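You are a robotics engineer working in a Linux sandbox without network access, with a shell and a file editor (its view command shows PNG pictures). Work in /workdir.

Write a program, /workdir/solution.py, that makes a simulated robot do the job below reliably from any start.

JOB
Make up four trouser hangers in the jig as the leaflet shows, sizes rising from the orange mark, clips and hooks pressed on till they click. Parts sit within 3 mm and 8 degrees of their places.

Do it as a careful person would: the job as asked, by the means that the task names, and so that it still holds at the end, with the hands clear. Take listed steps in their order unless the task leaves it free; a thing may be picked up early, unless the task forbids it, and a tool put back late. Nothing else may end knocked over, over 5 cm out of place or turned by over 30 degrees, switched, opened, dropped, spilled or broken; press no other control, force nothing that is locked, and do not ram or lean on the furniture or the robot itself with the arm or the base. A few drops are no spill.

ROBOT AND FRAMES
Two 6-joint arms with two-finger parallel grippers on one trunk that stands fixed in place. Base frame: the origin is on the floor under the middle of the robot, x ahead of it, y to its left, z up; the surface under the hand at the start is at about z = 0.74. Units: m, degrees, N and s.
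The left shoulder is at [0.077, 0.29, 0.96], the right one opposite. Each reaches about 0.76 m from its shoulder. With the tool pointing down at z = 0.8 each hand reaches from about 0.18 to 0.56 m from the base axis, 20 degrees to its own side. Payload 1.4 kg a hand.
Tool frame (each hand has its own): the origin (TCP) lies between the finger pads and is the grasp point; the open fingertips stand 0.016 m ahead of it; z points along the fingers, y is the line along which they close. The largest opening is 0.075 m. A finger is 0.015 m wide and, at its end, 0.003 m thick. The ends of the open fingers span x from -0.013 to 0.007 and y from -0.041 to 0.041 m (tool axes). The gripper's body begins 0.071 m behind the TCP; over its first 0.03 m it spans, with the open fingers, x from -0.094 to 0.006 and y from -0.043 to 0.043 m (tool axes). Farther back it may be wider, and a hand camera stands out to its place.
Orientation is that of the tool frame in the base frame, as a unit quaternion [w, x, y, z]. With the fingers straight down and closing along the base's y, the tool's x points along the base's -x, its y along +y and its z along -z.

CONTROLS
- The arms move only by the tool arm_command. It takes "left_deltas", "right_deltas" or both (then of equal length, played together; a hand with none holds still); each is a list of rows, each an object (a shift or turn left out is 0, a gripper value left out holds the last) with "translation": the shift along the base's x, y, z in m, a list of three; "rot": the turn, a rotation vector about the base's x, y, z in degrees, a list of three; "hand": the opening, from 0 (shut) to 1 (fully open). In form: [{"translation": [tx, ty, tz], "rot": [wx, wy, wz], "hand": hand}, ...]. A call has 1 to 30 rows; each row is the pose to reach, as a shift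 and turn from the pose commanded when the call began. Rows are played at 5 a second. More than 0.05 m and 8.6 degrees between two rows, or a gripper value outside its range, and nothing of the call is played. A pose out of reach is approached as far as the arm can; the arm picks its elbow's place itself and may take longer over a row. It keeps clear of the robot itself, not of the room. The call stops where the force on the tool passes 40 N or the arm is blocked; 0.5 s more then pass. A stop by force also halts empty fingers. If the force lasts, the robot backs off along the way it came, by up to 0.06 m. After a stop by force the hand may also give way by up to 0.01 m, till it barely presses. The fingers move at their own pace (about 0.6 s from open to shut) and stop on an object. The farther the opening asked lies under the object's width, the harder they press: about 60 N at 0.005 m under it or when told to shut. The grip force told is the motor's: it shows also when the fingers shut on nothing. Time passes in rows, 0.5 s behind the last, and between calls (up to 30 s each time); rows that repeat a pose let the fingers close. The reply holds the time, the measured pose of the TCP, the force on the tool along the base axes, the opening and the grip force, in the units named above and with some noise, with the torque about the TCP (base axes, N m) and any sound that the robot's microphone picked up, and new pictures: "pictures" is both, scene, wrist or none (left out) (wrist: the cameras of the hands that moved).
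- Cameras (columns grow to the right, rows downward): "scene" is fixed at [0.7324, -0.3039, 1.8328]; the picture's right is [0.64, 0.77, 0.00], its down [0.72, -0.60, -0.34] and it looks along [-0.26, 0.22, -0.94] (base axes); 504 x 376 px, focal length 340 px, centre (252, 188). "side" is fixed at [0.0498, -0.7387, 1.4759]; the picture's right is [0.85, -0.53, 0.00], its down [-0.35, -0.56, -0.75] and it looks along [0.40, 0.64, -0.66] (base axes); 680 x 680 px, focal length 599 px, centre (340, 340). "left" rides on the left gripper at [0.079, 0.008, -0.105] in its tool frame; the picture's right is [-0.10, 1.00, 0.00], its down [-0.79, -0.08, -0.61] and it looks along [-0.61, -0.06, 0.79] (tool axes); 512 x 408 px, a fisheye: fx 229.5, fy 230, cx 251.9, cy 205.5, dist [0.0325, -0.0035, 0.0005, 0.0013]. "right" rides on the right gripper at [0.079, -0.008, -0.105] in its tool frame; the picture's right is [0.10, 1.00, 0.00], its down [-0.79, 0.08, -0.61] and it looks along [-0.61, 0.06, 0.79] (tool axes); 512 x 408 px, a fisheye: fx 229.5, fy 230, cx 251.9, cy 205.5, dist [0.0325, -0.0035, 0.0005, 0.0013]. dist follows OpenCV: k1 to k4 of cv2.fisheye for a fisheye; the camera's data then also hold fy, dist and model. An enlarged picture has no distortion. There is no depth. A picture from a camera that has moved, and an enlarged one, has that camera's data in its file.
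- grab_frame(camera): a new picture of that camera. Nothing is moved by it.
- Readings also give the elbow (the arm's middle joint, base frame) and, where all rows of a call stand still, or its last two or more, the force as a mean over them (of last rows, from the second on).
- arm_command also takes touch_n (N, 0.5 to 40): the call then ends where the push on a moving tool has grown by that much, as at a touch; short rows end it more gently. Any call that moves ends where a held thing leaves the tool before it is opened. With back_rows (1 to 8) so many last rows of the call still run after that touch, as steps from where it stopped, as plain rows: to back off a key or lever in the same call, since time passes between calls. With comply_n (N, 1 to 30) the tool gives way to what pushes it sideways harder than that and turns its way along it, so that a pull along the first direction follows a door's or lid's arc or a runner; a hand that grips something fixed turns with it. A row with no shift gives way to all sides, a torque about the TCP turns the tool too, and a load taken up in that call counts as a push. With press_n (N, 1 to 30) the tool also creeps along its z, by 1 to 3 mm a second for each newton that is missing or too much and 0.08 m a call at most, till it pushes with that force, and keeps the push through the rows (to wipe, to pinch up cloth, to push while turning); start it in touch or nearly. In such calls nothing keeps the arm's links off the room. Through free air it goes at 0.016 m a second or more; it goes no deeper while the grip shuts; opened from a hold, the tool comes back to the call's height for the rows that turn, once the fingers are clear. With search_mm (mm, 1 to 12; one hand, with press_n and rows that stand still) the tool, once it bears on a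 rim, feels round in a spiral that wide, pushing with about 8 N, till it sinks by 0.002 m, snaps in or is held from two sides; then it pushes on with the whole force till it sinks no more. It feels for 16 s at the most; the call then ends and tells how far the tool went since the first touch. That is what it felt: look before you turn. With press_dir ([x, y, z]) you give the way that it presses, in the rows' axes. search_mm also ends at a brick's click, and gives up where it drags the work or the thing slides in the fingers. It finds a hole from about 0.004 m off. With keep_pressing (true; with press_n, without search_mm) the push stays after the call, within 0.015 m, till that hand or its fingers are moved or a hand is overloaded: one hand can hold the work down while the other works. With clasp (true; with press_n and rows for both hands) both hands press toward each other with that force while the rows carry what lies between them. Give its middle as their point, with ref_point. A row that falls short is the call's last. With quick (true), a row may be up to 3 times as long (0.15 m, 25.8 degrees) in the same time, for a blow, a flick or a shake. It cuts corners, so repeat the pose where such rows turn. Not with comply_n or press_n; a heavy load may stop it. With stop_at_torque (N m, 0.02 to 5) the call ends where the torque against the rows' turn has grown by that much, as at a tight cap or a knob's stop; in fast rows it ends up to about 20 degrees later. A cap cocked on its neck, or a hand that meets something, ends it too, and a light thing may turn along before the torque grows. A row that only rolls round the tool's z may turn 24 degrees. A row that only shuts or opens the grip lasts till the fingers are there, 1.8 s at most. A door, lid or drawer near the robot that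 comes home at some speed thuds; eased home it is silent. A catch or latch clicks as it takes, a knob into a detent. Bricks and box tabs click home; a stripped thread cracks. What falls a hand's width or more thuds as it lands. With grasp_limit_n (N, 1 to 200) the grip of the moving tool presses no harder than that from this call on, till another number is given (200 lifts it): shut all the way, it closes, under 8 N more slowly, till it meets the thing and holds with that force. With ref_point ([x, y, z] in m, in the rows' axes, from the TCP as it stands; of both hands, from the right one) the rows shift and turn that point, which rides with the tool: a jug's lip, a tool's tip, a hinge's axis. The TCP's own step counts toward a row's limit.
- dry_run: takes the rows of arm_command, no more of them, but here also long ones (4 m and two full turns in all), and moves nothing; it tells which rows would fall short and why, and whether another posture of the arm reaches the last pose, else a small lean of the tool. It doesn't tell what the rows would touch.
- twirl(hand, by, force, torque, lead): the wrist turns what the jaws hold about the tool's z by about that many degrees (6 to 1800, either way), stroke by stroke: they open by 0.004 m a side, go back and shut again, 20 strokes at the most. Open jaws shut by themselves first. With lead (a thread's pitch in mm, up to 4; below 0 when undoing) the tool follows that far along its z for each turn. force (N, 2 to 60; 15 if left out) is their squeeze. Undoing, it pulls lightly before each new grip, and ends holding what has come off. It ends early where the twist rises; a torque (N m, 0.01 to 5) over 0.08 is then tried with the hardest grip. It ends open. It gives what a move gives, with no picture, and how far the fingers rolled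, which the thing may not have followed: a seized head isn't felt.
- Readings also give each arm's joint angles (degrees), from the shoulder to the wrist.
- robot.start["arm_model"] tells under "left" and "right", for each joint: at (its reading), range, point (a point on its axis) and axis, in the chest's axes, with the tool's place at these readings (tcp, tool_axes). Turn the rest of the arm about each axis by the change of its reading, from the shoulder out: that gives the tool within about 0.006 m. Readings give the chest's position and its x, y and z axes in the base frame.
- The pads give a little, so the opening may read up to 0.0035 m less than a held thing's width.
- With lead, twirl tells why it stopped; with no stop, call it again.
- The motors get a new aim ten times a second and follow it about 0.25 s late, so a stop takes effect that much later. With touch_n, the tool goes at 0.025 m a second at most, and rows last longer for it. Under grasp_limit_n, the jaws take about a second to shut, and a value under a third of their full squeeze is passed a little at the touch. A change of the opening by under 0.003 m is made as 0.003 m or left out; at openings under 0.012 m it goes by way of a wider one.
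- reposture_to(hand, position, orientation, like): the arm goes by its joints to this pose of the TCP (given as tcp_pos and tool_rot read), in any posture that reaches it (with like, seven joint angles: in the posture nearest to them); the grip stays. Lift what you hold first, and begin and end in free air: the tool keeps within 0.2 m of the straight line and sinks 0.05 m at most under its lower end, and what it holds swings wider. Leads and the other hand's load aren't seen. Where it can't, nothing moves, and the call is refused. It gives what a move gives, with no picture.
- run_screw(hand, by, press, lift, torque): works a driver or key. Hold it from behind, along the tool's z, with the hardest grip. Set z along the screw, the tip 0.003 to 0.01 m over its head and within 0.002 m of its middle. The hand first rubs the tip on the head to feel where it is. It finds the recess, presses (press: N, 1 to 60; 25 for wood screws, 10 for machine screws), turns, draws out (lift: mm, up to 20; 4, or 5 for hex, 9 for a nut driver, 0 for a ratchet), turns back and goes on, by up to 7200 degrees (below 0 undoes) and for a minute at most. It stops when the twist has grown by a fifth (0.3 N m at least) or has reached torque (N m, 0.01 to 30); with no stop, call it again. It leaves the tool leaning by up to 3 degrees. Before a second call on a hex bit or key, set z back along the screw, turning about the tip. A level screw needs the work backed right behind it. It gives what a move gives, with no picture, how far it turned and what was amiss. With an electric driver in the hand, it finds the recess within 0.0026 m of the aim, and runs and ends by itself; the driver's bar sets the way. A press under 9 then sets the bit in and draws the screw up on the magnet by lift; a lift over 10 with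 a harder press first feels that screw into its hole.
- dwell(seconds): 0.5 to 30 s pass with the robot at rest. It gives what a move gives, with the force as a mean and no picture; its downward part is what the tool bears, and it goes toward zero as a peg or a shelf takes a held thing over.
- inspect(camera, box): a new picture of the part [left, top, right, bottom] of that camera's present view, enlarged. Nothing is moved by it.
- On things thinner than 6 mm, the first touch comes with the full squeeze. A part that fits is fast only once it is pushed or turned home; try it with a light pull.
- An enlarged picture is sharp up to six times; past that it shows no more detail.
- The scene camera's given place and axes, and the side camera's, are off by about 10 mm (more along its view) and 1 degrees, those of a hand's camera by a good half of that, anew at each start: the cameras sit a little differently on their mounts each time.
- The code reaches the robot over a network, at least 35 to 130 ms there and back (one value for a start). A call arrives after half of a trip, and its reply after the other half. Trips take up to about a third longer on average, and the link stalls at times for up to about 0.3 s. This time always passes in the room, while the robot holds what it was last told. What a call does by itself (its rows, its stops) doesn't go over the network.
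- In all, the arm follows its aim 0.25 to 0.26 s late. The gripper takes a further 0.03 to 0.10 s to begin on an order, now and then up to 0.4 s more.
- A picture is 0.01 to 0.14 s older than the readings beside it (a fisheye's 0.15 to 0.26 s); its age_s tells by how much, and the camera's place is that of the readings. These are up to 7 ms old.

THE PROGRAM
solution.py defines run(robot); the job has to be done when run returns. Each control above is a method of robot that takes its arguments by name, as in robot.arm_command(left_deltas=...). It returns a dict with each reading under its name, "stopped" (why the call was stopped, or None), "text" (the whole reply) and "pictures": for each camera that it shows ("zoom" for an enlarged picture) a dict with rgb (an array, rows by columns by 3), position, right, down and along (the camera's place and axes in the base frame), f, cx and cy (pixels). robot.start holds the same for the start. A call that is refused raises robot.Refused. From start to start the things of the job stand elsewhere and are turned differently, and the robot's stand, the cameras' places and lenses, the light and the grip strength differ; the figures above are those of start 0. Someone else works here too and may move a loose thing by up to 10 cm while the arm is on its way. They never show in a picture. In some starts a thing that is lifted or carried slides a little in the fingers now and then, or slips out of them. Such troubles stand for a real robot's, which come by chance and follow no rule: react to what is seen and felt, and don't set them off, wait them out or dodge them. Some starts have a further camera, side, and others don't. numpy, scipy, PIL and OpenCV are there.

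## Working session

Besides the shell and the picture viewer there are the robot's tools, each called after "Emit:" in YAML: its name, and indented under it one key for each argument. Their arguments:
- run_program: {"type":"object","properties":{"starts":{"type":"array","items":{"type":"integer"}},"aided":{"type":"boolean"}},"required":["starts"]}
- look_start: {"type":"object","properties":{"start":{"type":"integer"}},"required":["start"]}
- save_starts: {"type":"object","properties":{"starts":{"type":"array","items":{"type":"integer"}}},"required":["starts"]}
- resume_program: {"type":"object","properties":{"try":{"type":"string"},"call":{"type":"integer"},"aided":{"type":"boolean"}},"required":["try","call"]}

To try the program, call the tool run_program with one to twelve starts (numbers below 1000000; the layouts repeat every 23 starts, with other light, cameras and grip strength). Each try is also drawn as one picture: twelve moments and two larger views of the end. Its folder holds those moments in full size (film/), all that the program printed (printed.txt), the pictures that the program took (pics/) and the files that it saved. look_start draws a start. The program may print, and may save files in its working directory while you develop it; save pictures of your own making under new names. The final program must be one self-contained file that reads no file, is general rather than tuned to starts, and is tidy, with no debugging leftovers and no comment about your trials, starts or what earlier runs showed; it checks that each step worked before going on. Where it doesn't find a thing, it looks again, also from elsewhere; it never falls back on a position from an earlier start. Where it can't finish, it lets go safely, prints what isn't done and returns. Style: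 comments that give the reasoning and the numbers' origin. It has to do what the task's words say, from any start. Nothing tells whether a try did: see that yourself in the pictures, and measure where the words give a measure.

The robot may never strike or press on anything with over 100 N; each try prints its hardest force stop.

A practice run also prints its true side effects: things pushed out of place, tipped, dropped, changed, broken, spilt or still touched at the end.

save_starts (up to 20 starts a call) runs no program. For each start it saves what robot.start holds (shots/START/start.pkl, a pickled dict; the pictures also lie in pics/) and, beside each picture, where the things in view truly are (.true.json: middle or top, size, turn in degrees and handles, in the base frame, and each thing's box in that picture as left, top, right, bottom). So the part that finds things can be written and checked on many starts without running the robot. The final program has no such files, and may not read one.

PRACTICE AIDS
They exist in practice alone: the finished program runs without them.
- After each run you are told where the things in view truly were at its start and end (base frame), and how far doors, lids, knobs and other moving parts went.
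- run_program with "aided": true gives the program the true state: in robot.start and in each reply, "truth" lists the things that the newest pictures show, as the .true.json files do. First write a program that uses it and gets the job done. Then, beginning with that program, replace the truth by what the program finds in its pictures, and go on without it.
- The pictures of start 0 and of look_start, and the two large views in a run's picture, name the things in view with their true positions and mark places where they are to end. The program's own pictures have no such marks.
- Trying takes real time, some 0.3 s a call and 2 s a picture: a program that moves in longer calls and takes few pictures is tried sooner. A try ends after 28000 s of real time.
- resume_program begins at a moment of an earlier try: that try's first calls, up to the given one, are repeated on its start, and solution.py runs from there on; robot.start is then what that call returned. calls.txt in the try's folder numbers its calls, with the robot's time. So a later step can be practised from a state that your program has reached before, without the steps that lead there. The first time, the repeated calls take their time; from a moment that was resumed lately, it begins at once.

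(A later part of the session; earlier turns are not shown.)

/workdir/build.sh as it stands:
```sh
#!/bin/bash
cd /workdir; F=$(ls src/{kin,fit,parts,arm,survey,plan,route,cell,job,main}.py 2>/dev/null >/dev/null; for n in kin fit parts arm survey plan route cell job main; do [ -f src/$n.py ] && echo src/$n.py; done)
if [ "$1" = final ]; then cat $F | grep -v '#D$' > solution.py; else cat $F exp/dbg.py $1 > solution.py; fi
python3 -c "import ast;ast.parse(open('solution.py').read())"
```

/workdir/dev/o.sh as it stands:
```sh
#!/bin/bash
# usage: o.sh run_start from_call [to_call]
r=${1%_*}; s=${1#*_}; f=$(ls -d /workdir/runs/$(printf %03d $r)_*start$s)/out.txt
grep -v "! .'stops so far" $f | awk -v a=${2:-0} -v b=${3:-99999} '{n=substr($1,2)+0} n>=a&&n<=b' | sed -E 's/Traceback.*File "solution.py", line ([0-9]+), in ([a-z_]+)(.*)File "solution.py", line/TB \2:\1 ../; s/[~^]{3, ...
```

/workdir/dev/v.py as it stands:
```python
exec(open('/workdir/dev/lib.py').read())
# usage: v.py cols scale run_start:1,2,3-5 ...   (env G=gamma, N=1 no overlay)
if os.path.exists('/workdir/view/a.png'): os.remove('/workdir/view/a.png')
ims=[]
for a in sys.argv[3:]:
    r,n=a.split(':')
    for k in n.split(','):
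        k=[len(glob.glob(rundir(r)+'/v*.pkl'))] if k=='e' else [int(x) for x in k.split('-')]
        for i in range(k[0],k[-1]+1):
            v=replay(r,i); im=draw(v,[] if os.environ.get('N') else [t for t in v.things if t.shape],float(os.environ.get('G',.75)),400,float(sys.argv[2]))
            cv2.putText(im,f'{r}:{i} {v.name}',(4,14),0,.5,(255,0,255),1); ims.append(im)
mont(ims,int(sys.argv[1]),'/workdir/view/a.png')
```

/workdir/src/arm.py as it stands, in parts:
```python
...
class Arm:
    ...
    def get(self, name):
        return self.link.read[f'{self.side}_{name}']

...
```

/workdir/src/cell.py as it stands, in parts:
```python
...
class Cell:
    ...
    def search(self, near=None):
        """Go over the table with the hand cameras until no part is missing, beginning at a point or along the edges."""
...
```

```bash
cd /workdir; M=20 python3 dev/st.py 33; grep -E "route|step|bar ok|bar off|in place" runs/033_start116/out.txt | cut -c1-100; ./build.sh
```

```text
33_116 (L1) h10 h55 h1 h1 | c1031 p176 END real 2502 s cpu 171 s
   c90 p17 [hook 4] a hook does not go in thread<fit+
   c290 p48 [hook 3] a pose is out of reach joints_for<line<thread<fit
   c357 p58 [hook 3] a hook does not go in thread<fit+
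   c425 p69 [hook 3] NOTE afresh
   c429 p69 [hook 3] a hook had to be let go anyhow put_aside
   c435 p70 [hook 3] NOTE afresh
   c535 p87 [hook 3] a hook does not go in thread<fit+++
   c730 p118 [hook 3] NOTE afresh
   c734 p118 [hook 3] a hook had to be let go anyhow put_aside
   c740 p119 [hook 3] NOTE afresh
   c751 p122 [hook 3] ! ['stopped in (left hand): the held thing left the tool
   c751 p122 [hook 3] the left arm was stopped (stopped in row 6 (left hand): the held thing left the tool; 
   c857 p139 [hook 3] a hook does not go in thread<fit
   c908 p147 [hook 2] the fingers did not close on the part as planned close_on<pick
   c1002 p167 [hook 1] a hook has turned in the fingers aim<fit
hook 4 first 0.50 mean 16.8 | c2 p2 route pass 12.8 L hold[0 0 27] w15 y-5 l29 t0
c10 p4 step pass 14.4 R hold[0 -20 75] w4
c20 p6 step pass 9.0 L hold[0 0 27] w15
c30 p8 step fit 4.7 L hold[0 0 27] w15 y-73 l55 t0
c92 p18 step fit 6.5 L hold[0 0 27] w15 y-74 l55 t0
c143 p25 route pass 10.4 L hold[0 0 27] w15 y-30 l49 t0
c151 p27 step pass 10.2 R hold[0 -13 57] w4
c161 p29 step pass 4.9 L hold[0 0 27] w15
c172 p31 step fit 1.0 L hold[0 0 27] w15 y88 l-28 t0
c242 p41 step fit 3.8 L hold[0 0 27] w15 y80 l-32 t0
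c292 p49 step fit 7.3 L hold[0 0 27] w15 y81 l-33 t1
c359 p59 step fit 7.5 L hold[0 0 27] w15 y85 l-38 t0
c437 p71 bar ok 0.7 [0.2 -0.1 -0]
c439 p72 route pass 17.3 L hold[0 0 27] w15 y78 l14 t0
c447 p74 step pass 17.9 R hold[0 -20 75] w4
c460 p76 step pass 7.4 L hold[0 0 27] w15
c470 p78 step fit 2.2 L hold[0 0 27] w15 y-89 l45 t0
c537 p88 step fit 4.4 L hold[0 0 27] w15 y-90 l46 t0
c604 p98 step fit 6.5 L hold[0 0 27] w15 y-89 l47 t0
c672 p108 step fit 9.0 L hold[0 0 27] w15 y-89 l49 t0
c742 p120 bar ok 0.4 [0 0.6 0]
c744 p121 route pass 18.1 L hold[0 0 27] w15 y76 l10 t0
c760 p124 route pass 20.5 L hold[0 0 27] w15 y78 l0 t0
c769 p126 step pass 18.8 R hold[0 -13 57] w4
c782 p128 step pass 13.3 L hold[0 0 27] w15
c794 p130 step fit 8.9 L hold[0 0 27] w15 y90 l-28 t0
c859 p140 step fit 10.9 L hold[0 0 27] w15 y89 l-27 t0
c902 p146 route pass 13.4 L hold[0 20 76] w4 y53 l29 t0
c913 p148 route pass 11.4 L hold[0 0 27] w15 y28 l9 t-14
c922 p150 step pass 7.9 R hold[0 -9 91] w4
c932 p152 step pass 2.9 L hold[0 0 27] w15
c944 p154 step fit 0.5 L hold[0 0 27] w15 y75 l-19 t0
c968 p158 route pass 15.1 L hold[0 0 27] w15 y35 l48 t18
c977 p160 step pass 8.7 R hold[0 20 72] w4
c986 p162 step pass 3.9 L hold[0 0 27] w15
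c997 p164 step fit 0.4 L hold[0 0 27] w15 y-101 l-16 t1
c1004 p168 step fit 2.4 L hold[0 0 27] w15 y-105 l-17 t0
c1023 p172 bar ok 0.6 [-0.2 -0.5 -0.2]
c1025 p173 bar ok 0.8 [0.5 -0.4 0.2]
c1027 p174 bar ok 0.3 [1.1 -0.3 0.2]
c1029 p175 bar ok 1.1 [-0.8 -0.7 -0.1]
c1029 p175 in place True
```

```bash
cd /workdir; W=130 dev/o.sh 33_116 161 360 | head -70
```

```text
c161 p28 held hook [52 49] [-0.8 -0 1.3] [1.5 -0.2 1.3]
c161 p29 step pass 4.9 L hold[0 0 27] w15
c165 p29 offer hook [69 49] [-1.1 -3 -2.1] [-0.1 0.5 -0.1]
c169 p30 closed 0.0135 0.015 [0.6 -0.1 -1.6 -0.4 -0.1 0.1] [-0.5 0.1 -0.6]
c172 p30 held hook [68 58] [0.4 0.1 0] [-1.7 0.5 -0.4]
c172 p31 step fit 1.0 L hold[0 0 27] w15 y88 l-28 t0
c175 p31 jig left 0.66 [0.3 0.2 -1.1 0.1 0.3 0] 2
c176 p32 held hook [66 67] [-0.1 -0.1 -0.1] [0.4 -0.2 0.6]
c177 p33 target blue marker [55 50] [-0.1 -1 -0] [0 -0.4 0]
c185 p34 hop [0 0 0] [-1.1 -1.7 0] 2.1 [0.4 2.0 5.1]
c187 p34 held hook [60 62] [-0.4 -0.2 -0] [0.1 -0.5 2]
c196 p35 hop [0 0.2 -0] [-0.3 -1.3 0] 1.1 [-1.4 2.2 7.7]
c198 p35 held hook [64 66] [0.1 -0.1 -0] [0.4 -0 1.7]
c207 p36 hop [0.1 0.5 -0] [-0.2 -0.3 -0] 0.9 [1.2 1.8 7.1]
c209 p36 held hook [66 67] [-0.1 -0.1 -0] [0.4 -0.2 1.4]
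c218 p37 hop [0.5 1 0] [-0.1 -0.1 -0] 0.9 [-1.9 2.5 6.0]
c220 p37 held hook [69 69] [-0.3 -0.1 -0] [0.4 0.2 0.3]
c228 p38 hop [0.7 1.2 0] [-0.4 -0.4 0] 2.0 [2.1 1.5 5.2]
c230 p38 held hook [64 64] [-0.2 -0.2 -0.1] [0.3 -0.7 1.6]
c238 p39 hop [0.9 1.1 0] [0.1 0.4 -0.1] 0.8 [2.3 1.3 6.1]
c240 p39 held hook [65 48] [-0 -0 -0.1] [0.3 0.1 0.1]
c240 p40 TROUBLE a hook does not go in thread<fit
c241 p40 held hook [65 46] [-0.1 -0.2 -1.2] [1.1 0.1 -0]
c242 p41 step fit 3.8 L hold[0 0 27] w15 y80 l-32 t0
c244 p41 jig left 0.64 [-2.3 -0.8 -1.8 0 0.2 -0.3] 7
c245 p42 held hook [71 72] [0.2 -0 -0.2] [0.2 1 -2.4]
c246 p43 target blue marker [42 42] [1.2 -0.8 0.1] [0 0.1 -0]
c255 p44 hop [0 0 0] [0.6 -0.2 0] -1.3 [2.2 1.0 3.9]
c257 p44 held hook [65 51] [-0.1 -0 -0] [-0 -0.2 0]
c266 p45 hop [-0.7 0.3 0] [-0.9 0.4 0] -1.7 [2.8 2.8 5.9]
c268 p45 held hook [69 47] [0.1 0 -0] [0 0.2 -1.9]
c277 p46 hop [-0.4 -1.4 -0] [-0.6 -1.5 0.1] -2.3 [1.5 1.3 4.6]
c279 p46 held hook [65 68] [-0.1 -0.1 -0] [0.4 -1.1 2.3]
c288 p47 hop [0.5 1.3 0] [-0.1 0.1 -0] -2.0 [2.4 1.5 5.3]
c290 p47 held hook [54 52] [-0.2 0.1 -0] [0.2 -1.2 1.8]
c290 p48 TROUBLE a pose is out of reach joints_for<line<thread<fit
c291 p48 held hook [53 53] [-0.3 0.2 -0.2] [0.3 -0.9 4.2]
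c292 p49 step fit 7.3 L hold[0 0 27] w15 y81 l-33 t1
c294 p49 jig left 0.64 [-1.3 1.1 -1.3 0.2 0.2 0] 4
c295 p50 held hook [56 57] [0.2 -0.1 0.3] [-0.5 0.8 -1.2]
c296 p51 target blue marker [38 38] [1 -0.1 0] [0 0.1 -0]
c305 p52 hop [0 0 0] [1.3 -1 -0.1] -1.8 [1.9 1.6 3.7]
c307 p52 held hook [67 53] [0.1 -0.2 -0] [0.8 0.9 -3.6]
c316 p53 hop [-0.4 0.2 0] [-0.9 1 0.2] -1.7 [1.7 1.2 3.3]
c318 p53 held hook [75 52] [0.1 -0.1 -0] [0.3 0.6 -2.9]
c327 p54 hop [-0.3 -0.6 0] [-0.4 -1 0.1] -2.1 [0.0 1.8 3.8]
c329 p54 held hook [67 68] [-0 -0.1 -0] [0.3 -0.2 0.8]
c338 p55 hop [0.8 0.7 0] [0.1 1.6 -0.1] -2.3 [0.3 1.6 4.8]
c340 p55 held hook [69 52] [0.1 -0.2 -0] [0.6 -0.4 0.8]
c348 p56 hop [1.1 0.6 -0] [1.4 0.8 -0] -2.0 [1.2 0.7 3.5]
c350 p56 held hook [72 54] [0.1 -0.1 -0] [0.1 0.3 -1.2]
c355 p57 hop [-1.5 -0.4 -0] [-2.3 -0.1 0] -1.7 [-1.3 1.4 4.2]
c357 p57 held hook [74 71] [0.1 -0.1 -0] [0.6 0.2 -1.6]
c357 p58 TROUBLE a hook does not go in thread<fit
c358 p58 held hook [72 59] [0 -0.5 -0.3] [3.5 0 -0]
c359 p59 step fit 7.5 L hold[0 0 27] w15 y85 l-38 t0
```

```bash
cd /workdir; W=130 dev/o.sh 33_116 470 610 | head -34; echo ...; W=130 dev/o.sh 33_116 794 900 | head -34
```

```text
c470 p77 held hook [75 75] [0 0.2 0.1] [0.9 0.4 0.3]
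c470 p78 step fit 2.2 L hold[0 0 27] w15 y-89 l45 t0
c472 p78 jig left 0.56 [0.4 0.9 0.7 -0.1 -0.1 -0] 1
c473 p79 held hook [68 69] [-0.1 0.2 0] [0.1 -0.3 0.8]
c474 p80 target blue marker [78 80] [0.9 2.9 -0] [-0 0.1 0]
c482 p81 hop [0 0 0] [0 0.1 -0.1] -2.5 [-1.9 -0.1 2.6]
c484 p81 held hook [65 66] [-0 -0.1 -0.1] [0.9 -0.1 0.3]
c492 p82 hop [-0.5 -1.2 0] [-0.5 -2 0.1] -1.5 [2.3 1.4 4.0]
c494 p82 held hook [69 69] [-0 -0 -0] [0.3 -0 0.2]
c501 p83 hop [1.2 -0.2 -0] [0 0.8 0.1] -2.6 [1.1 1.6 7.2]
c503 p83 held hook [64 64] [0.1 0.1 0] [-0.2 -0.2 -0.1]
c511 p84 hop [1.3 -0.6 -0] [2 -0.6 -0.1] -1.9 [2.2 1.6 4.7]
c513 p84 held hook [66 66] [-0.1 0 0] [0 0.1 0.1]
c522 p85 hop [-1.4 -0.3 0] [-3 1 -0] -3.1 [1.8 3.3 9.2]
c524 p85 held hook [66 66] [-0.1 0 -0] [-0.1 0.1 -0]
c533 p86 hop [-1.4 -0.3 0] [-1.8 -0.4 0.3] -2.7 [-1.5 2.6 6.7]
c535 p86 held hook [66 67] [0.1 0 0] [0 0.1 -0.2]
c535 p87 TROUBLE a hook does not go in thread<fit
c536 p87 held hook [68 68] [0.1 0.2 0.1] [-0.2 0.3 -0.7]
c537 p88 step fit 4.4 L hold[0 0 27] w15 y-90 l46 t0
c539 p88 jig left 0.53 [0.2 1.4 0.4 0 -0 0.1] 1
c540 p89 held hook [70 70] [0.1 -0.1 0] [-0.1 0 -0.4]
c541 p90 target blue marker [79 80] [1.1 1.8 -0.1] [-0 0.1 -0]
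c549 p91 hop [0 0 0] [-0.9 0.5 0.2] -1.8 [1.0 2.0 3.9]
c551 p91 held hook [66 66] [-0.1 -0.1 -0.1] [0.5 0.1 -0.2]
c560 p92 hop [0.6 -0.1 -0] [-0.1 0.2 -0.1] -2.7 [1.3 2.2 6.7]
c562 p92 held hook [65 68] [0.2 -0.1 0] [0.3 -0.3 -0.2]
c571 p93 hop [0.9 -0.7 -0] [1.5 -0.8 0.2] -2.8 [2.0 2.6 7.8]
c573 p93 held hook [67 66] [-0.1 -0.1 0] [0.6 0.3 -0]
c582 p94 hop [-0.3 -1.3 0] [0.2 -1.3 -0.1] -2.4 [0.2 2.0 5.8]
c584 p94 held hook [67 67] [-0 -0 0] [0.2 -0 0.1]
c593 p95 hop [0.9 1.3 0] [0.8 1.4 0] -3.1 [-0.8 2.0 5.1]
c595 p95 held hook [67 67] [0.1 -0 0] [0.1 -0.2 -0.1]
c600 p96 hop [-1.2 -1.2 -0] [-1.7 -0.6 -0] -2.5 [-0.3 3.1 5.0]
...
c794 p129 held hook [67 54] [-0.4 0.2 0.5] [-0.7 0.1 -1.9]
c794 p130 step fit 8.9 L hold[0 0 27] w15 y90 l-28 t0
c796 p130 jig left 0.68 [0.1 -0.6 -0.1 0 0.2 -0.1] 1
c797 p131 held hook [66 69] [-0.3 -0.2 0.3] [0.4 -0.1 0.3]
c798 p132 target blue marker [55 58] [0.2 -0.4 0] [0 -0.4 0]
c803 p133 hop [0 0 0] [0.4 0.5 -0.2] -4.1 [1.0 -0.1 3.7]
c805 p133 held hook [68 62] [-0 0 0] [-0.1 0.3 -0.4]
c812 p134 hop [-0.6 -0.5 -0] [-0.3 -0.1 0] -4.0 [0.4 0.8 3.3]
c814 p134 held hook [67 61] [-0 0 0] [-0.3 -0.1 -0.1]
c822 p135 hop [0.6 -1.3 0] [0.6 -0.6 -0] -3.9 [0.3 2.0 3.4]
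c824 p135 held hook [66 59] [0 0 0] [-0.4 0.1 0]
c833 p136 hop [-1.4 0.7 -0] [-1.8 0.9 -0.1] -3.7 [0.2 1.3 3.7]
c835 p136 held hook [63 62] [-0.1 -0.2 0] [0.5 -0.2 0.7]
c844 p137 hop [-1.1 -1.2 -0] [-0.4 -1.4 0.1] -3.9 [2.2 1.7 4.0]
c846 p137 held hook [66 69] [0 0 0] [0.3 0.1 -0.2]
c855 p138 hop [-0 1.8 0] [0.1 1.9 -0.1] -4.2 [-1.7 0.9 2.9]
c857 p138 held hook [67 61] [0 -0 0] [-0 0.2 -0.4]
c857 p139 TROUBLE a hook does not go in thread<fit
c858 p139 held hook [63 64] [-0 0.2 0.7] [-1.3 -0.2 0.6]
c859 p140 step fit 10.9 L hold[0 0 27] w15 y89 l-27 t0
c861 p140 jig left 0.68 [0.9 1.7 -0.5 0.1 0.2 0.1] 3
c862 p141 held hook [65 62] [0.1 0.1 0.2] [0 0.3 -1]
c863 p142 target blue marker [58 58] [0.3 -0.4 -0] [0 0 0]
c868 p143 hop [0 0 0] [0.4 -0.1 0] -3.4 [-0.4 1.5 4.3]
c870 p143 held hook [64 68] [-0.1 -0.2 0] [1 -0.3 1]
c879 p144 hop [-1 0.2 0] [-1.5 1.1 -0.1] -3.4 [-0.1 0.6 3.4]
c881 p144 held hook [66 68] [-0 -0.2 0] [0.7 0 -0.1]
c890 p145 hop [-0.7 -0.8 0] [-0.7 -1.1 0.2] -6.7 [0.6 0.7 0.4]
c891 p145 down [-0.6 -0.9 0.4 0.1 0.4 0.1] [2.1 -0.6 -0.2]
c892 p145 press 4 [-0.2 0.6 -1.6] [1.5 -0.3 2.0]
c893 p145 press 8 [-0.5 2.3 -3.6] [2.6 0.3 5.3]
c894 p145 press 12 [-1 2.5 -5.2] [2.3 -0.3 8.8]
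c895 p145 press 16 [-1.4 2.4 -6.3] [1.1 0.5 10.9]
c896 p145 ! ['heard: snap']
```

```bash
cd /workdir; python3 dev/v.py 4 0.8 33_116:33,80,90,132,142,79,131,144
```

```text
(no output)
```

View /workdir/view/a.png

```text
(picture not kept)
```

```bash
cd /workdir; cat > dev/hk3.py <<'E'
import re,glob,sys,os
import numpy as np
rows=[]
for run in sys.argv[1:]:
  for d in sorted(glob.glob(f'/workdir/runs/{int(run):03d}_*')):
    cur=None; seat=''
    for l in open(d+'/out.txt'):
        w=l.split()
        if len(w)>2 and w[2]=='===': seat=' '.join(w[3:]); cur=None
        if not seat.startswith('hook'): continue
        if 'step fit' in l:
            m=re.search(r'([LR]) hold.* w(\d+) y(-?\d+) l(-?\d+)',l); cur=dict(id=os.path.basename(d)[1:].replace('start','')+':'+w[1][1:],seat=seat[-1],arm=m[1],w=int(m[2]),y=int(m[3]),l=int(m[4]),hops=[],ok=False); rows.append(cur)
        elif cur and w[2]=='hop':
            a=re.findall(r'\[(.*?)\]',l); cur['hops'].append([float(x) for x in a[1].split()[:2]]+[float(re.search(r'\] (-?[\d.]+) \[',l)[1])])
        elif cur and w[2]=='down': cur['ok']=True; cur['down']=[float(x) for x in re.findall(r'\[(.*?)\]',l)[0].split()[:3]]
        elif cur and w[2]=='target': cur['tg']=re.findall(r'\[(.*?)\]',l)[1]
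rows=[r for r in rows if r['hops'] and r['w']==15]
for lo,hi in ((-90,-20),(-20,0),(0,20),(20,38),(38,90)):
    R=[r for r in rows if lo<=r['l']<hi]
    print('lean',lo,hi,' '.join(str(len(r['hops']))+'x'*(not r['ok']) for r in R))
    print('   found at (across, toward cam side):',' '.join('%.1f/%.1f'%(r['hops'][-1][0]*np.sign(r['y']),r['hops'][-1][1]*np.sign(r['y'])) for r in R if r['ok']))
    print('   rim depth:',' '.join('%.1f'%np.mean([h[2] for h in r['hops'][:len(r['hops'])-r['ok']]]) for r in R if len(r['hops'])>r['ok']))
E
python3 dev/hk3.py 29 30 31 33
```

```text
lean -90 -20 1 1 1 1 1 1 1 1 1 1 1 1 4 1 1 6x 6x 6x 2 1 1 1 1 1 1 1 6x 1 1 1 1 2 2 1 1 2 1 1 1 1 2 1 1 1 6x 4x 6x 6x 6x 3
   found at (across, toward cam side): -0.1/-1.0 0.4/-0.1 -0.3/0.5 0.1/0.1 0.3/-0.5 -0.1/1.0 0.5/0.7 0.7/-0.6 -0.2/0.7 0.4/0.5 0.3/-1.0 0.3/0.5 1.3/-0.5 0.2/-0.6 0.2/-0.2 1.1/1.1 0.6/1.4 0.4/0.2 0.2/-0.2 -0.8/0.1 0.5/0.2 -0.3/-0.3 0.1/-0.7 -0.4/-1.1 0.5/0.3 -0.7/0.2 0.1/-0.7 0.3/-0.7 0.5/-0.7 1.4/0.6 1.3/-0.2 0.4/2.0 0.1/-0.8 -0.4/0.4 -0.6/-0.3 -0.0/-0.6 -0.2/1.2 0.0/0.9 0.1/-0.9 -0.6/0.1 -0.7/-1.1
   rim depth: -0.9 -2.2 -3.0 -2.6 -0.5 -0.5 -0.5 -1.3 -3.0 -3.5 1.3 -1.8 -1.9 -0.4 -4.0 -3.4
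lean -20 0 1 1 5 6x 1 1 2 2 3 1 2 2 1 3 1 2 1 1 1 1 1
   found at (across, toward cam side): -0.6/0.1 0.4/0.4 -0.5/-2.1 -0.1/-0.5 -1.0/-0.4 -0.9/0.0 -0.8/0.4 -0.2/1.0 1.1/-0.1 -0.4/-0.7 -0.3/1.7 1.0/0.4 1.3/0.8 0.1/-0.3 0.2/-0.3 -0.5/-0.2 0.8/-0.3 0.2/-1.3 -0.6/0.1 0.2/-0.1
   rim depth: -2.5 -2.2 -1.2 -2.1 -0.3 -0.6 -1.9 -1.1 -0.5
lean 0 20 1 1
   found at (across, toward cam side): -0.1/-0.8 -0.2/0.5
   rim depth: 
lean 20 38 2
   found at (across, toward cam side): -1.7/0.5
   rim depth: -1.4
lean 38 90 6x 1 2 1 1 4 4 6x 2 6x 4 6x 6x 6x 6x
   found at (across, toward cam side): -0.9/0.2 -1.0/-0.7 -0.0/-0.5 -1.6/0.3 -1.0/1.7 -1.1/-1.1 -0.4/1.0 -1.1/-0.3
   rim depth: -2.2 -1.3 -1.7 -1.5 -2.4 -2.3 -1.2 -2.6 -2.4 -2.5 -2.2 -2.5
```

```bash
cd /workdir; python3 dev/v.py 4 0.8 33_116:81,82,84,85,91,94,34,39
```

```text
(no output)
```

View /workdir/view/a.png

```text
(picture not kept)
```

```bash
cd /workdir; cat >> dev/hk3.py <<'E'
if os.environ.get('V'):
  for r in rows:
    if len(r['hops'])>2: print(r['id'],r['seat'],r['arm'],r['y'],r['l'],'tg',r.get('tg'),'OK' if r['ok'] else 'x',' '.join('%.1f/%.1f(%.1f)'%tuple(h) for h in r['hops']))
E
V=1 python3 dev/hk3.py 29 30 31 33 | tail -n +16; python3 dev/st.py 32 | head -1
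```

```text
29_104:186 3 L -87 50 tg 1.1 1.2 -0.2 x 1.1/0.1(-2.0) -0.8/-1.1(-1.9) -0.2/1.4(-2.1) -0.7/0.2(-2.6) 1.1/-2.3(-2.2) 1.6/-1.5(-2.5)
29_108:173 2 L 76 -15 tg -0 0.3 0.1 OK 0.5/0.2(-2.7) -0.6/-0.1(-2.5) 0.5/-0.2(-2.4) -0.3/1.8(-2.4) -0.5/-2.1(-7.6)
30_101:52 4 R 153 -31 tg 0.3 -0.4 0.3 OK -0.1/-0.4(-0.9) 0.6/1.3(-1.0) -2.1/0.1(-0.9) 1.3/-0.5(-8.0)
30_101:99 1 L 72 -19 tg 0.9 -0.3 0.3 x 0.1/-0.2(-1.0) 0.1/0.9(-1.4) -1.6/-0.4(-1.9) 1.3/-0.5(-2.4) 0.6/-1.3(-3.0) -1.9/1.4(-3.5)
30_101:103 1 L 71 -32 tg 0.4 0.1 0 x 0.1/0.2(-2.2) -1.0/-0.7(-2.2) 1.6/-1.4(-2.1) -1.2/0.9(-2.1) 1.5/0.7(-2.3) 0.4/-1.2(-2.2)
30_101:107 1 L 71 -37 tg -0 0.4 0.5 x 0.1/-0.2(-3.3) 0.4/1.1(-3.1) -1.5/-0.2(-3.0) 1.5/-1.3(-3.0) -0.7/-1.7(-2.9) -0.5/1.3(-2.9)
30_101:111 1 L 71 -39 tg -0.2 0.7 0 x -0.6/-0.7(-2.5) 1.8/1.1(-2.7) 0.0/0.9(-2.5) 1.0/-1.4(-3.0) -0.6/0.6(-2.4) 1.3/0.5(-2.8)
31_111:180 1 R 103 -17 tg 0.2 0.1 0.2 OK 0.9/0.2(-0.0) -1.3/-0.9(-0.6) -0.2/1.0(-5.6)
31_113:152 4 R 149 -30 tg 0.7 -1.3 0.1 x -0.4/0.0(-1.6) 2.1/0.2(-0.1) 0.4/-1.0(-0.0) 0.7/1.6(-0.5) -0.8/0.7(-0.6) -1.3/-0.6(-0.0)
31_117:181 4 R 75 54 tg 1.8 -1.4 -0.6 OK -0.6/-0.1(-1.6) 0.9/0.3(-1.5) 0.3/-1.5(-2.1) -1.0/1.7(-7.9)
31_117:190 3 L -77 40 tg -0.6 1.7 0.6 OK -0.6/0.1(-1.5) 1.8/-0.2(-1.2) -0.4/-1.4(-1.7) 1.1/1.1(-6.6)
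31_117:224 1 L -77 41 tg 0.1 0.5 -0.2 x 0.3/0.4(-2.9) -1.0/-0.7(-2.5) 0.8/-1.0(-2.6) -0.9/1.1(-2.2) 2.1/1.2(-2.6) -0.1/-1.7(-1.9)
31_118:197 3 L 74 -9 tg -0 -1.8 0.1 OK -0.7/0.3(-0.9) 0.6/-0.5(-1.4) 1.3/0.8(-4.7)
33_116:8 4 L -73 55 tg -0 2.1 -0.5 x -0.1/0.0(-1.0) 2.8/-0.2(-1.7) 1.4/-0.5(-1.2) -0.3/1.3(-1.1) -0.3/-1.0(-1.0) -2.1/0.4(-1.0)
33_116:18 4 L -74 55 tg -0.1 -0 -0.7 OK 0.2/-0.3(-4.4) 0.0/0.8(-2.0) -0.9/-1.0(-1.4) 1.1/0.3(-7.2)
33_116:31 3 L 88 -28 tg -0.1 -1 -0 x -1.1/-1.7(2.1) -0.3/-1.3(1.1) -0.2/-0.3(0.9) -0.1/-0.1(0.9) -0.4/-0.4(2.0) 0.1/0.4(0.8)
33_116:41 3 L 80 -32 tg 1.2 -0.8 0.1 x 0.6/-0.2(-1.3) -0.9/0.4(-1.7) -0.6/-1.5(-2.3) -0.1/0.1(-2.0)
33_116:49 3 L 81 -33 tg 1 -0.1 0 x 1.3/-1.0(-1.8) -0.9/1.0(-1.7) -0.4/-1.0(-2.1) 0.1/1.6(-2.3) 1.4/0.8(-2.0) -2.3/-0.1(-1.7)
33_116:59 3 L 85 -38 tg 0.4 -0.1 -0 x -0.4/-0.4(-0.7) 0.8/-0.0(-0.3) -0.0/0.2(-0.3) -0.1/2.2(-0.5) -1.2/-0.2(-0.3) 0.7/-1.5(-0.0)
33_116:78 3 L -89 45 tg 0.9 2.9 -0 x 0.0/0.1(-2.5) -0.5/-2.0(-1.5) 0.0/0.8(-2.6) 2.0/-0.6(-1.9) -3.0/1.0(-3.1) -1.8/-0.4(-2.7)
33_116:88 3 L -90 46 tg 1.1 1.8 -0.1 x -0.9/0.5(-1.8) -0.1/0.2(-2.7) 1.5/-0.8(-2.8) 0.2/-1.3(-2.4) 0.8/1.4(-3.1) -1.7/-0.6(-2.5)
33_116:98 3 L -89 47 tg 0.9 2.2 0 x -0.4/0.3(-2.3) 0.5/0.1(-2.2) -1.0/-1.6(-2.4) 0.8/-1.0(-2.4) 0.6/2.1(-1.9) -1.2/0.5(-2.3)
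33_116:108 3 L -89 49 tg 0.6 2.2 0.1 x 0.2/-0.6(-2.5) -1.0/1.2(-2.5) -0.0/0.7(-2.3) -2.4/-0.1(-2.5) 1.2/0.1(-2.4) -1.9/-1.3(-2.5)
33_116:130 3 L 90 -28 tg 0.2 -0.4 0 x 0.4/0.5(-4.1) -0.3/-0.1(-4.0) 0.6/-0.6(-3.9) -1.8/0.9(-3.7) -0.4/-1.4(-3.9) 0.1/1.9(-4.2)
33_116:140 3 L 89 -27 tg 0.3 -0.4 -0 OK 0.4/-0.1(-3.4) -1.5/1.1(-3.4) -0.7/-1.1(-6.7)
32_116 (L1) h2 h11 h6 h1 | c412 p71 END real 2721 s cpu 60 s
```

```bash
cd /workdir/dev; cat > hs1.py <<'E'
import numpy as np
rng=np.random.default_rng(1)
def trial(n,tail,disc,kern,err,catch=1.1,wide=1.3,doubt=(1.3,1.3)):
    tot=0; doubt=np.array(doubt)
    while tot<90:
        e=err+rng.normal(size=2)*.4
        spots=np.vstack([np.zeros(2),rng.normal(size=(400,2))*wide]); r2=(spots**2).sum(1)
        ch=np.exp(-.5*r2) if not tail else (1+r2/tail)**(-(tail+2)/2); spots*=doubt
        for k in range(n):
            t=spots[ch.argmax()]+rng.normal(size=2)*.45; tot+=1
            if np.hypot(*(t+rng.normal(size=2)*.25-e))<catch: return tot
            ch*=1-disc*kern(((spots-t)**2).sum(1))
    return tot
g=lambda s:(lambda d2:np.exp(-.5*d2/s**2)); f=lambda s:(lambda d2:np.exp(-.5*(d2/s**2)**2))
for name,a in dict(now=(6,0,.9,g(.9)),n16=(16,0,.9,g(.9)),n16d=(16,0,.99,g(.9)),n16flat=(16,0,.98,f(1.0)),n16tail=(16,3,.98,f(1.0)),n24tail=(24,3,.98,f(1.0)),n12tail=(12,3,.98,f(1.0)),n16tail11=(16,3,.98,f(1.15)),n16tailg=(16,3,.98,g(.9))).items():
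    o=name
    for s in ((.7,.7),(1.6,1.6),(.7,2.5)):
        T=np.array([trial(*a,rng.normal(size=2)*s) for _ in range(1000)]); o+=' | %.1f >16:%.2f >32:%.2f'%(T.mean(),(T>16).mean(),(T>32).mean())
    print(o)
E
python3 hs1.py; W=140 ./o.sh 30_101 1 1 >/dev/null; grep -E "hook 1|TROUBLE|END" ../runs/030*101/out.txt | tail -8 | cut -c1-150
```

```text
now | 2.6 >16:0.00 >32:0.00 | 18.5 >16:0.25 >32:0.17 | 23.5 >16:0.30 >32:0.24
n16 | 2.6 >16:0.01 >32:0.00 | 14.7 >16:0.18 >32:0.11 | 20.8 >16:0.25 >32:0.18
n16d | 2.7 >16:0.01 >32:0.00 | 12.1 >16:0.15 >32:0.09 | 18.1 >16:0.21 >32:0.16
n16flat | 2.5 >16:0.00 >32:0.00 | 13.9 >16:0.17 >32:0.10 | 18.4 >16:0.23 >32:0.15
n16tail | 2.7 >16:0.01 >32:0.00 | 10.9 >16:0.13 >32:0.07 | 17.7 >16:0.21 >32:0.15
n24tail | 2.7 >16:0.01 >32:0.00 | 10.4 >16:0.15 >32:0.07 | 14.8 >16:0.21 >32:0.12
n12tail | 2.5 >16:0.01 >32:0.00 | 14.4 >16:0.20 >32:0.12 | 19.3 >16:0.24 >32:0.17
n16tail11 | 2.8 >16:0.02 >32:0.00 | 10.4 >16:0.14 >32:0.06 | 15.6 >16:0.19 >32:0.12
n16tailg | 2.8 >16:0.01 >32:0.00 | 12.4 >16:0.16 >32:0.09 | 17.0 >16:0.21 >32:0.14
c575 p102 TROUBLE a hook does not go in thread<fit<advance<fill_seats
c623 p106 TROUBLE a hook does not go in thread<fit<advance<fill_seats
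c676 p110 TROUBLE a hook does not go in thread<fit<advance<fill_seats
c720 p114 TROUBLE a hook does not go in thread<fit<advance<fill_seats
c726 p118 TROUBLE the yellow marker is not seen in its seat aim<fit<advance<fill_seats
c732 p119 TROUBLE a hook had to be let go anyhow put_aside<advance<fill_seats
c741 p121 === hook 1
c803 p136 END real 3423 s cpu 262 s
```

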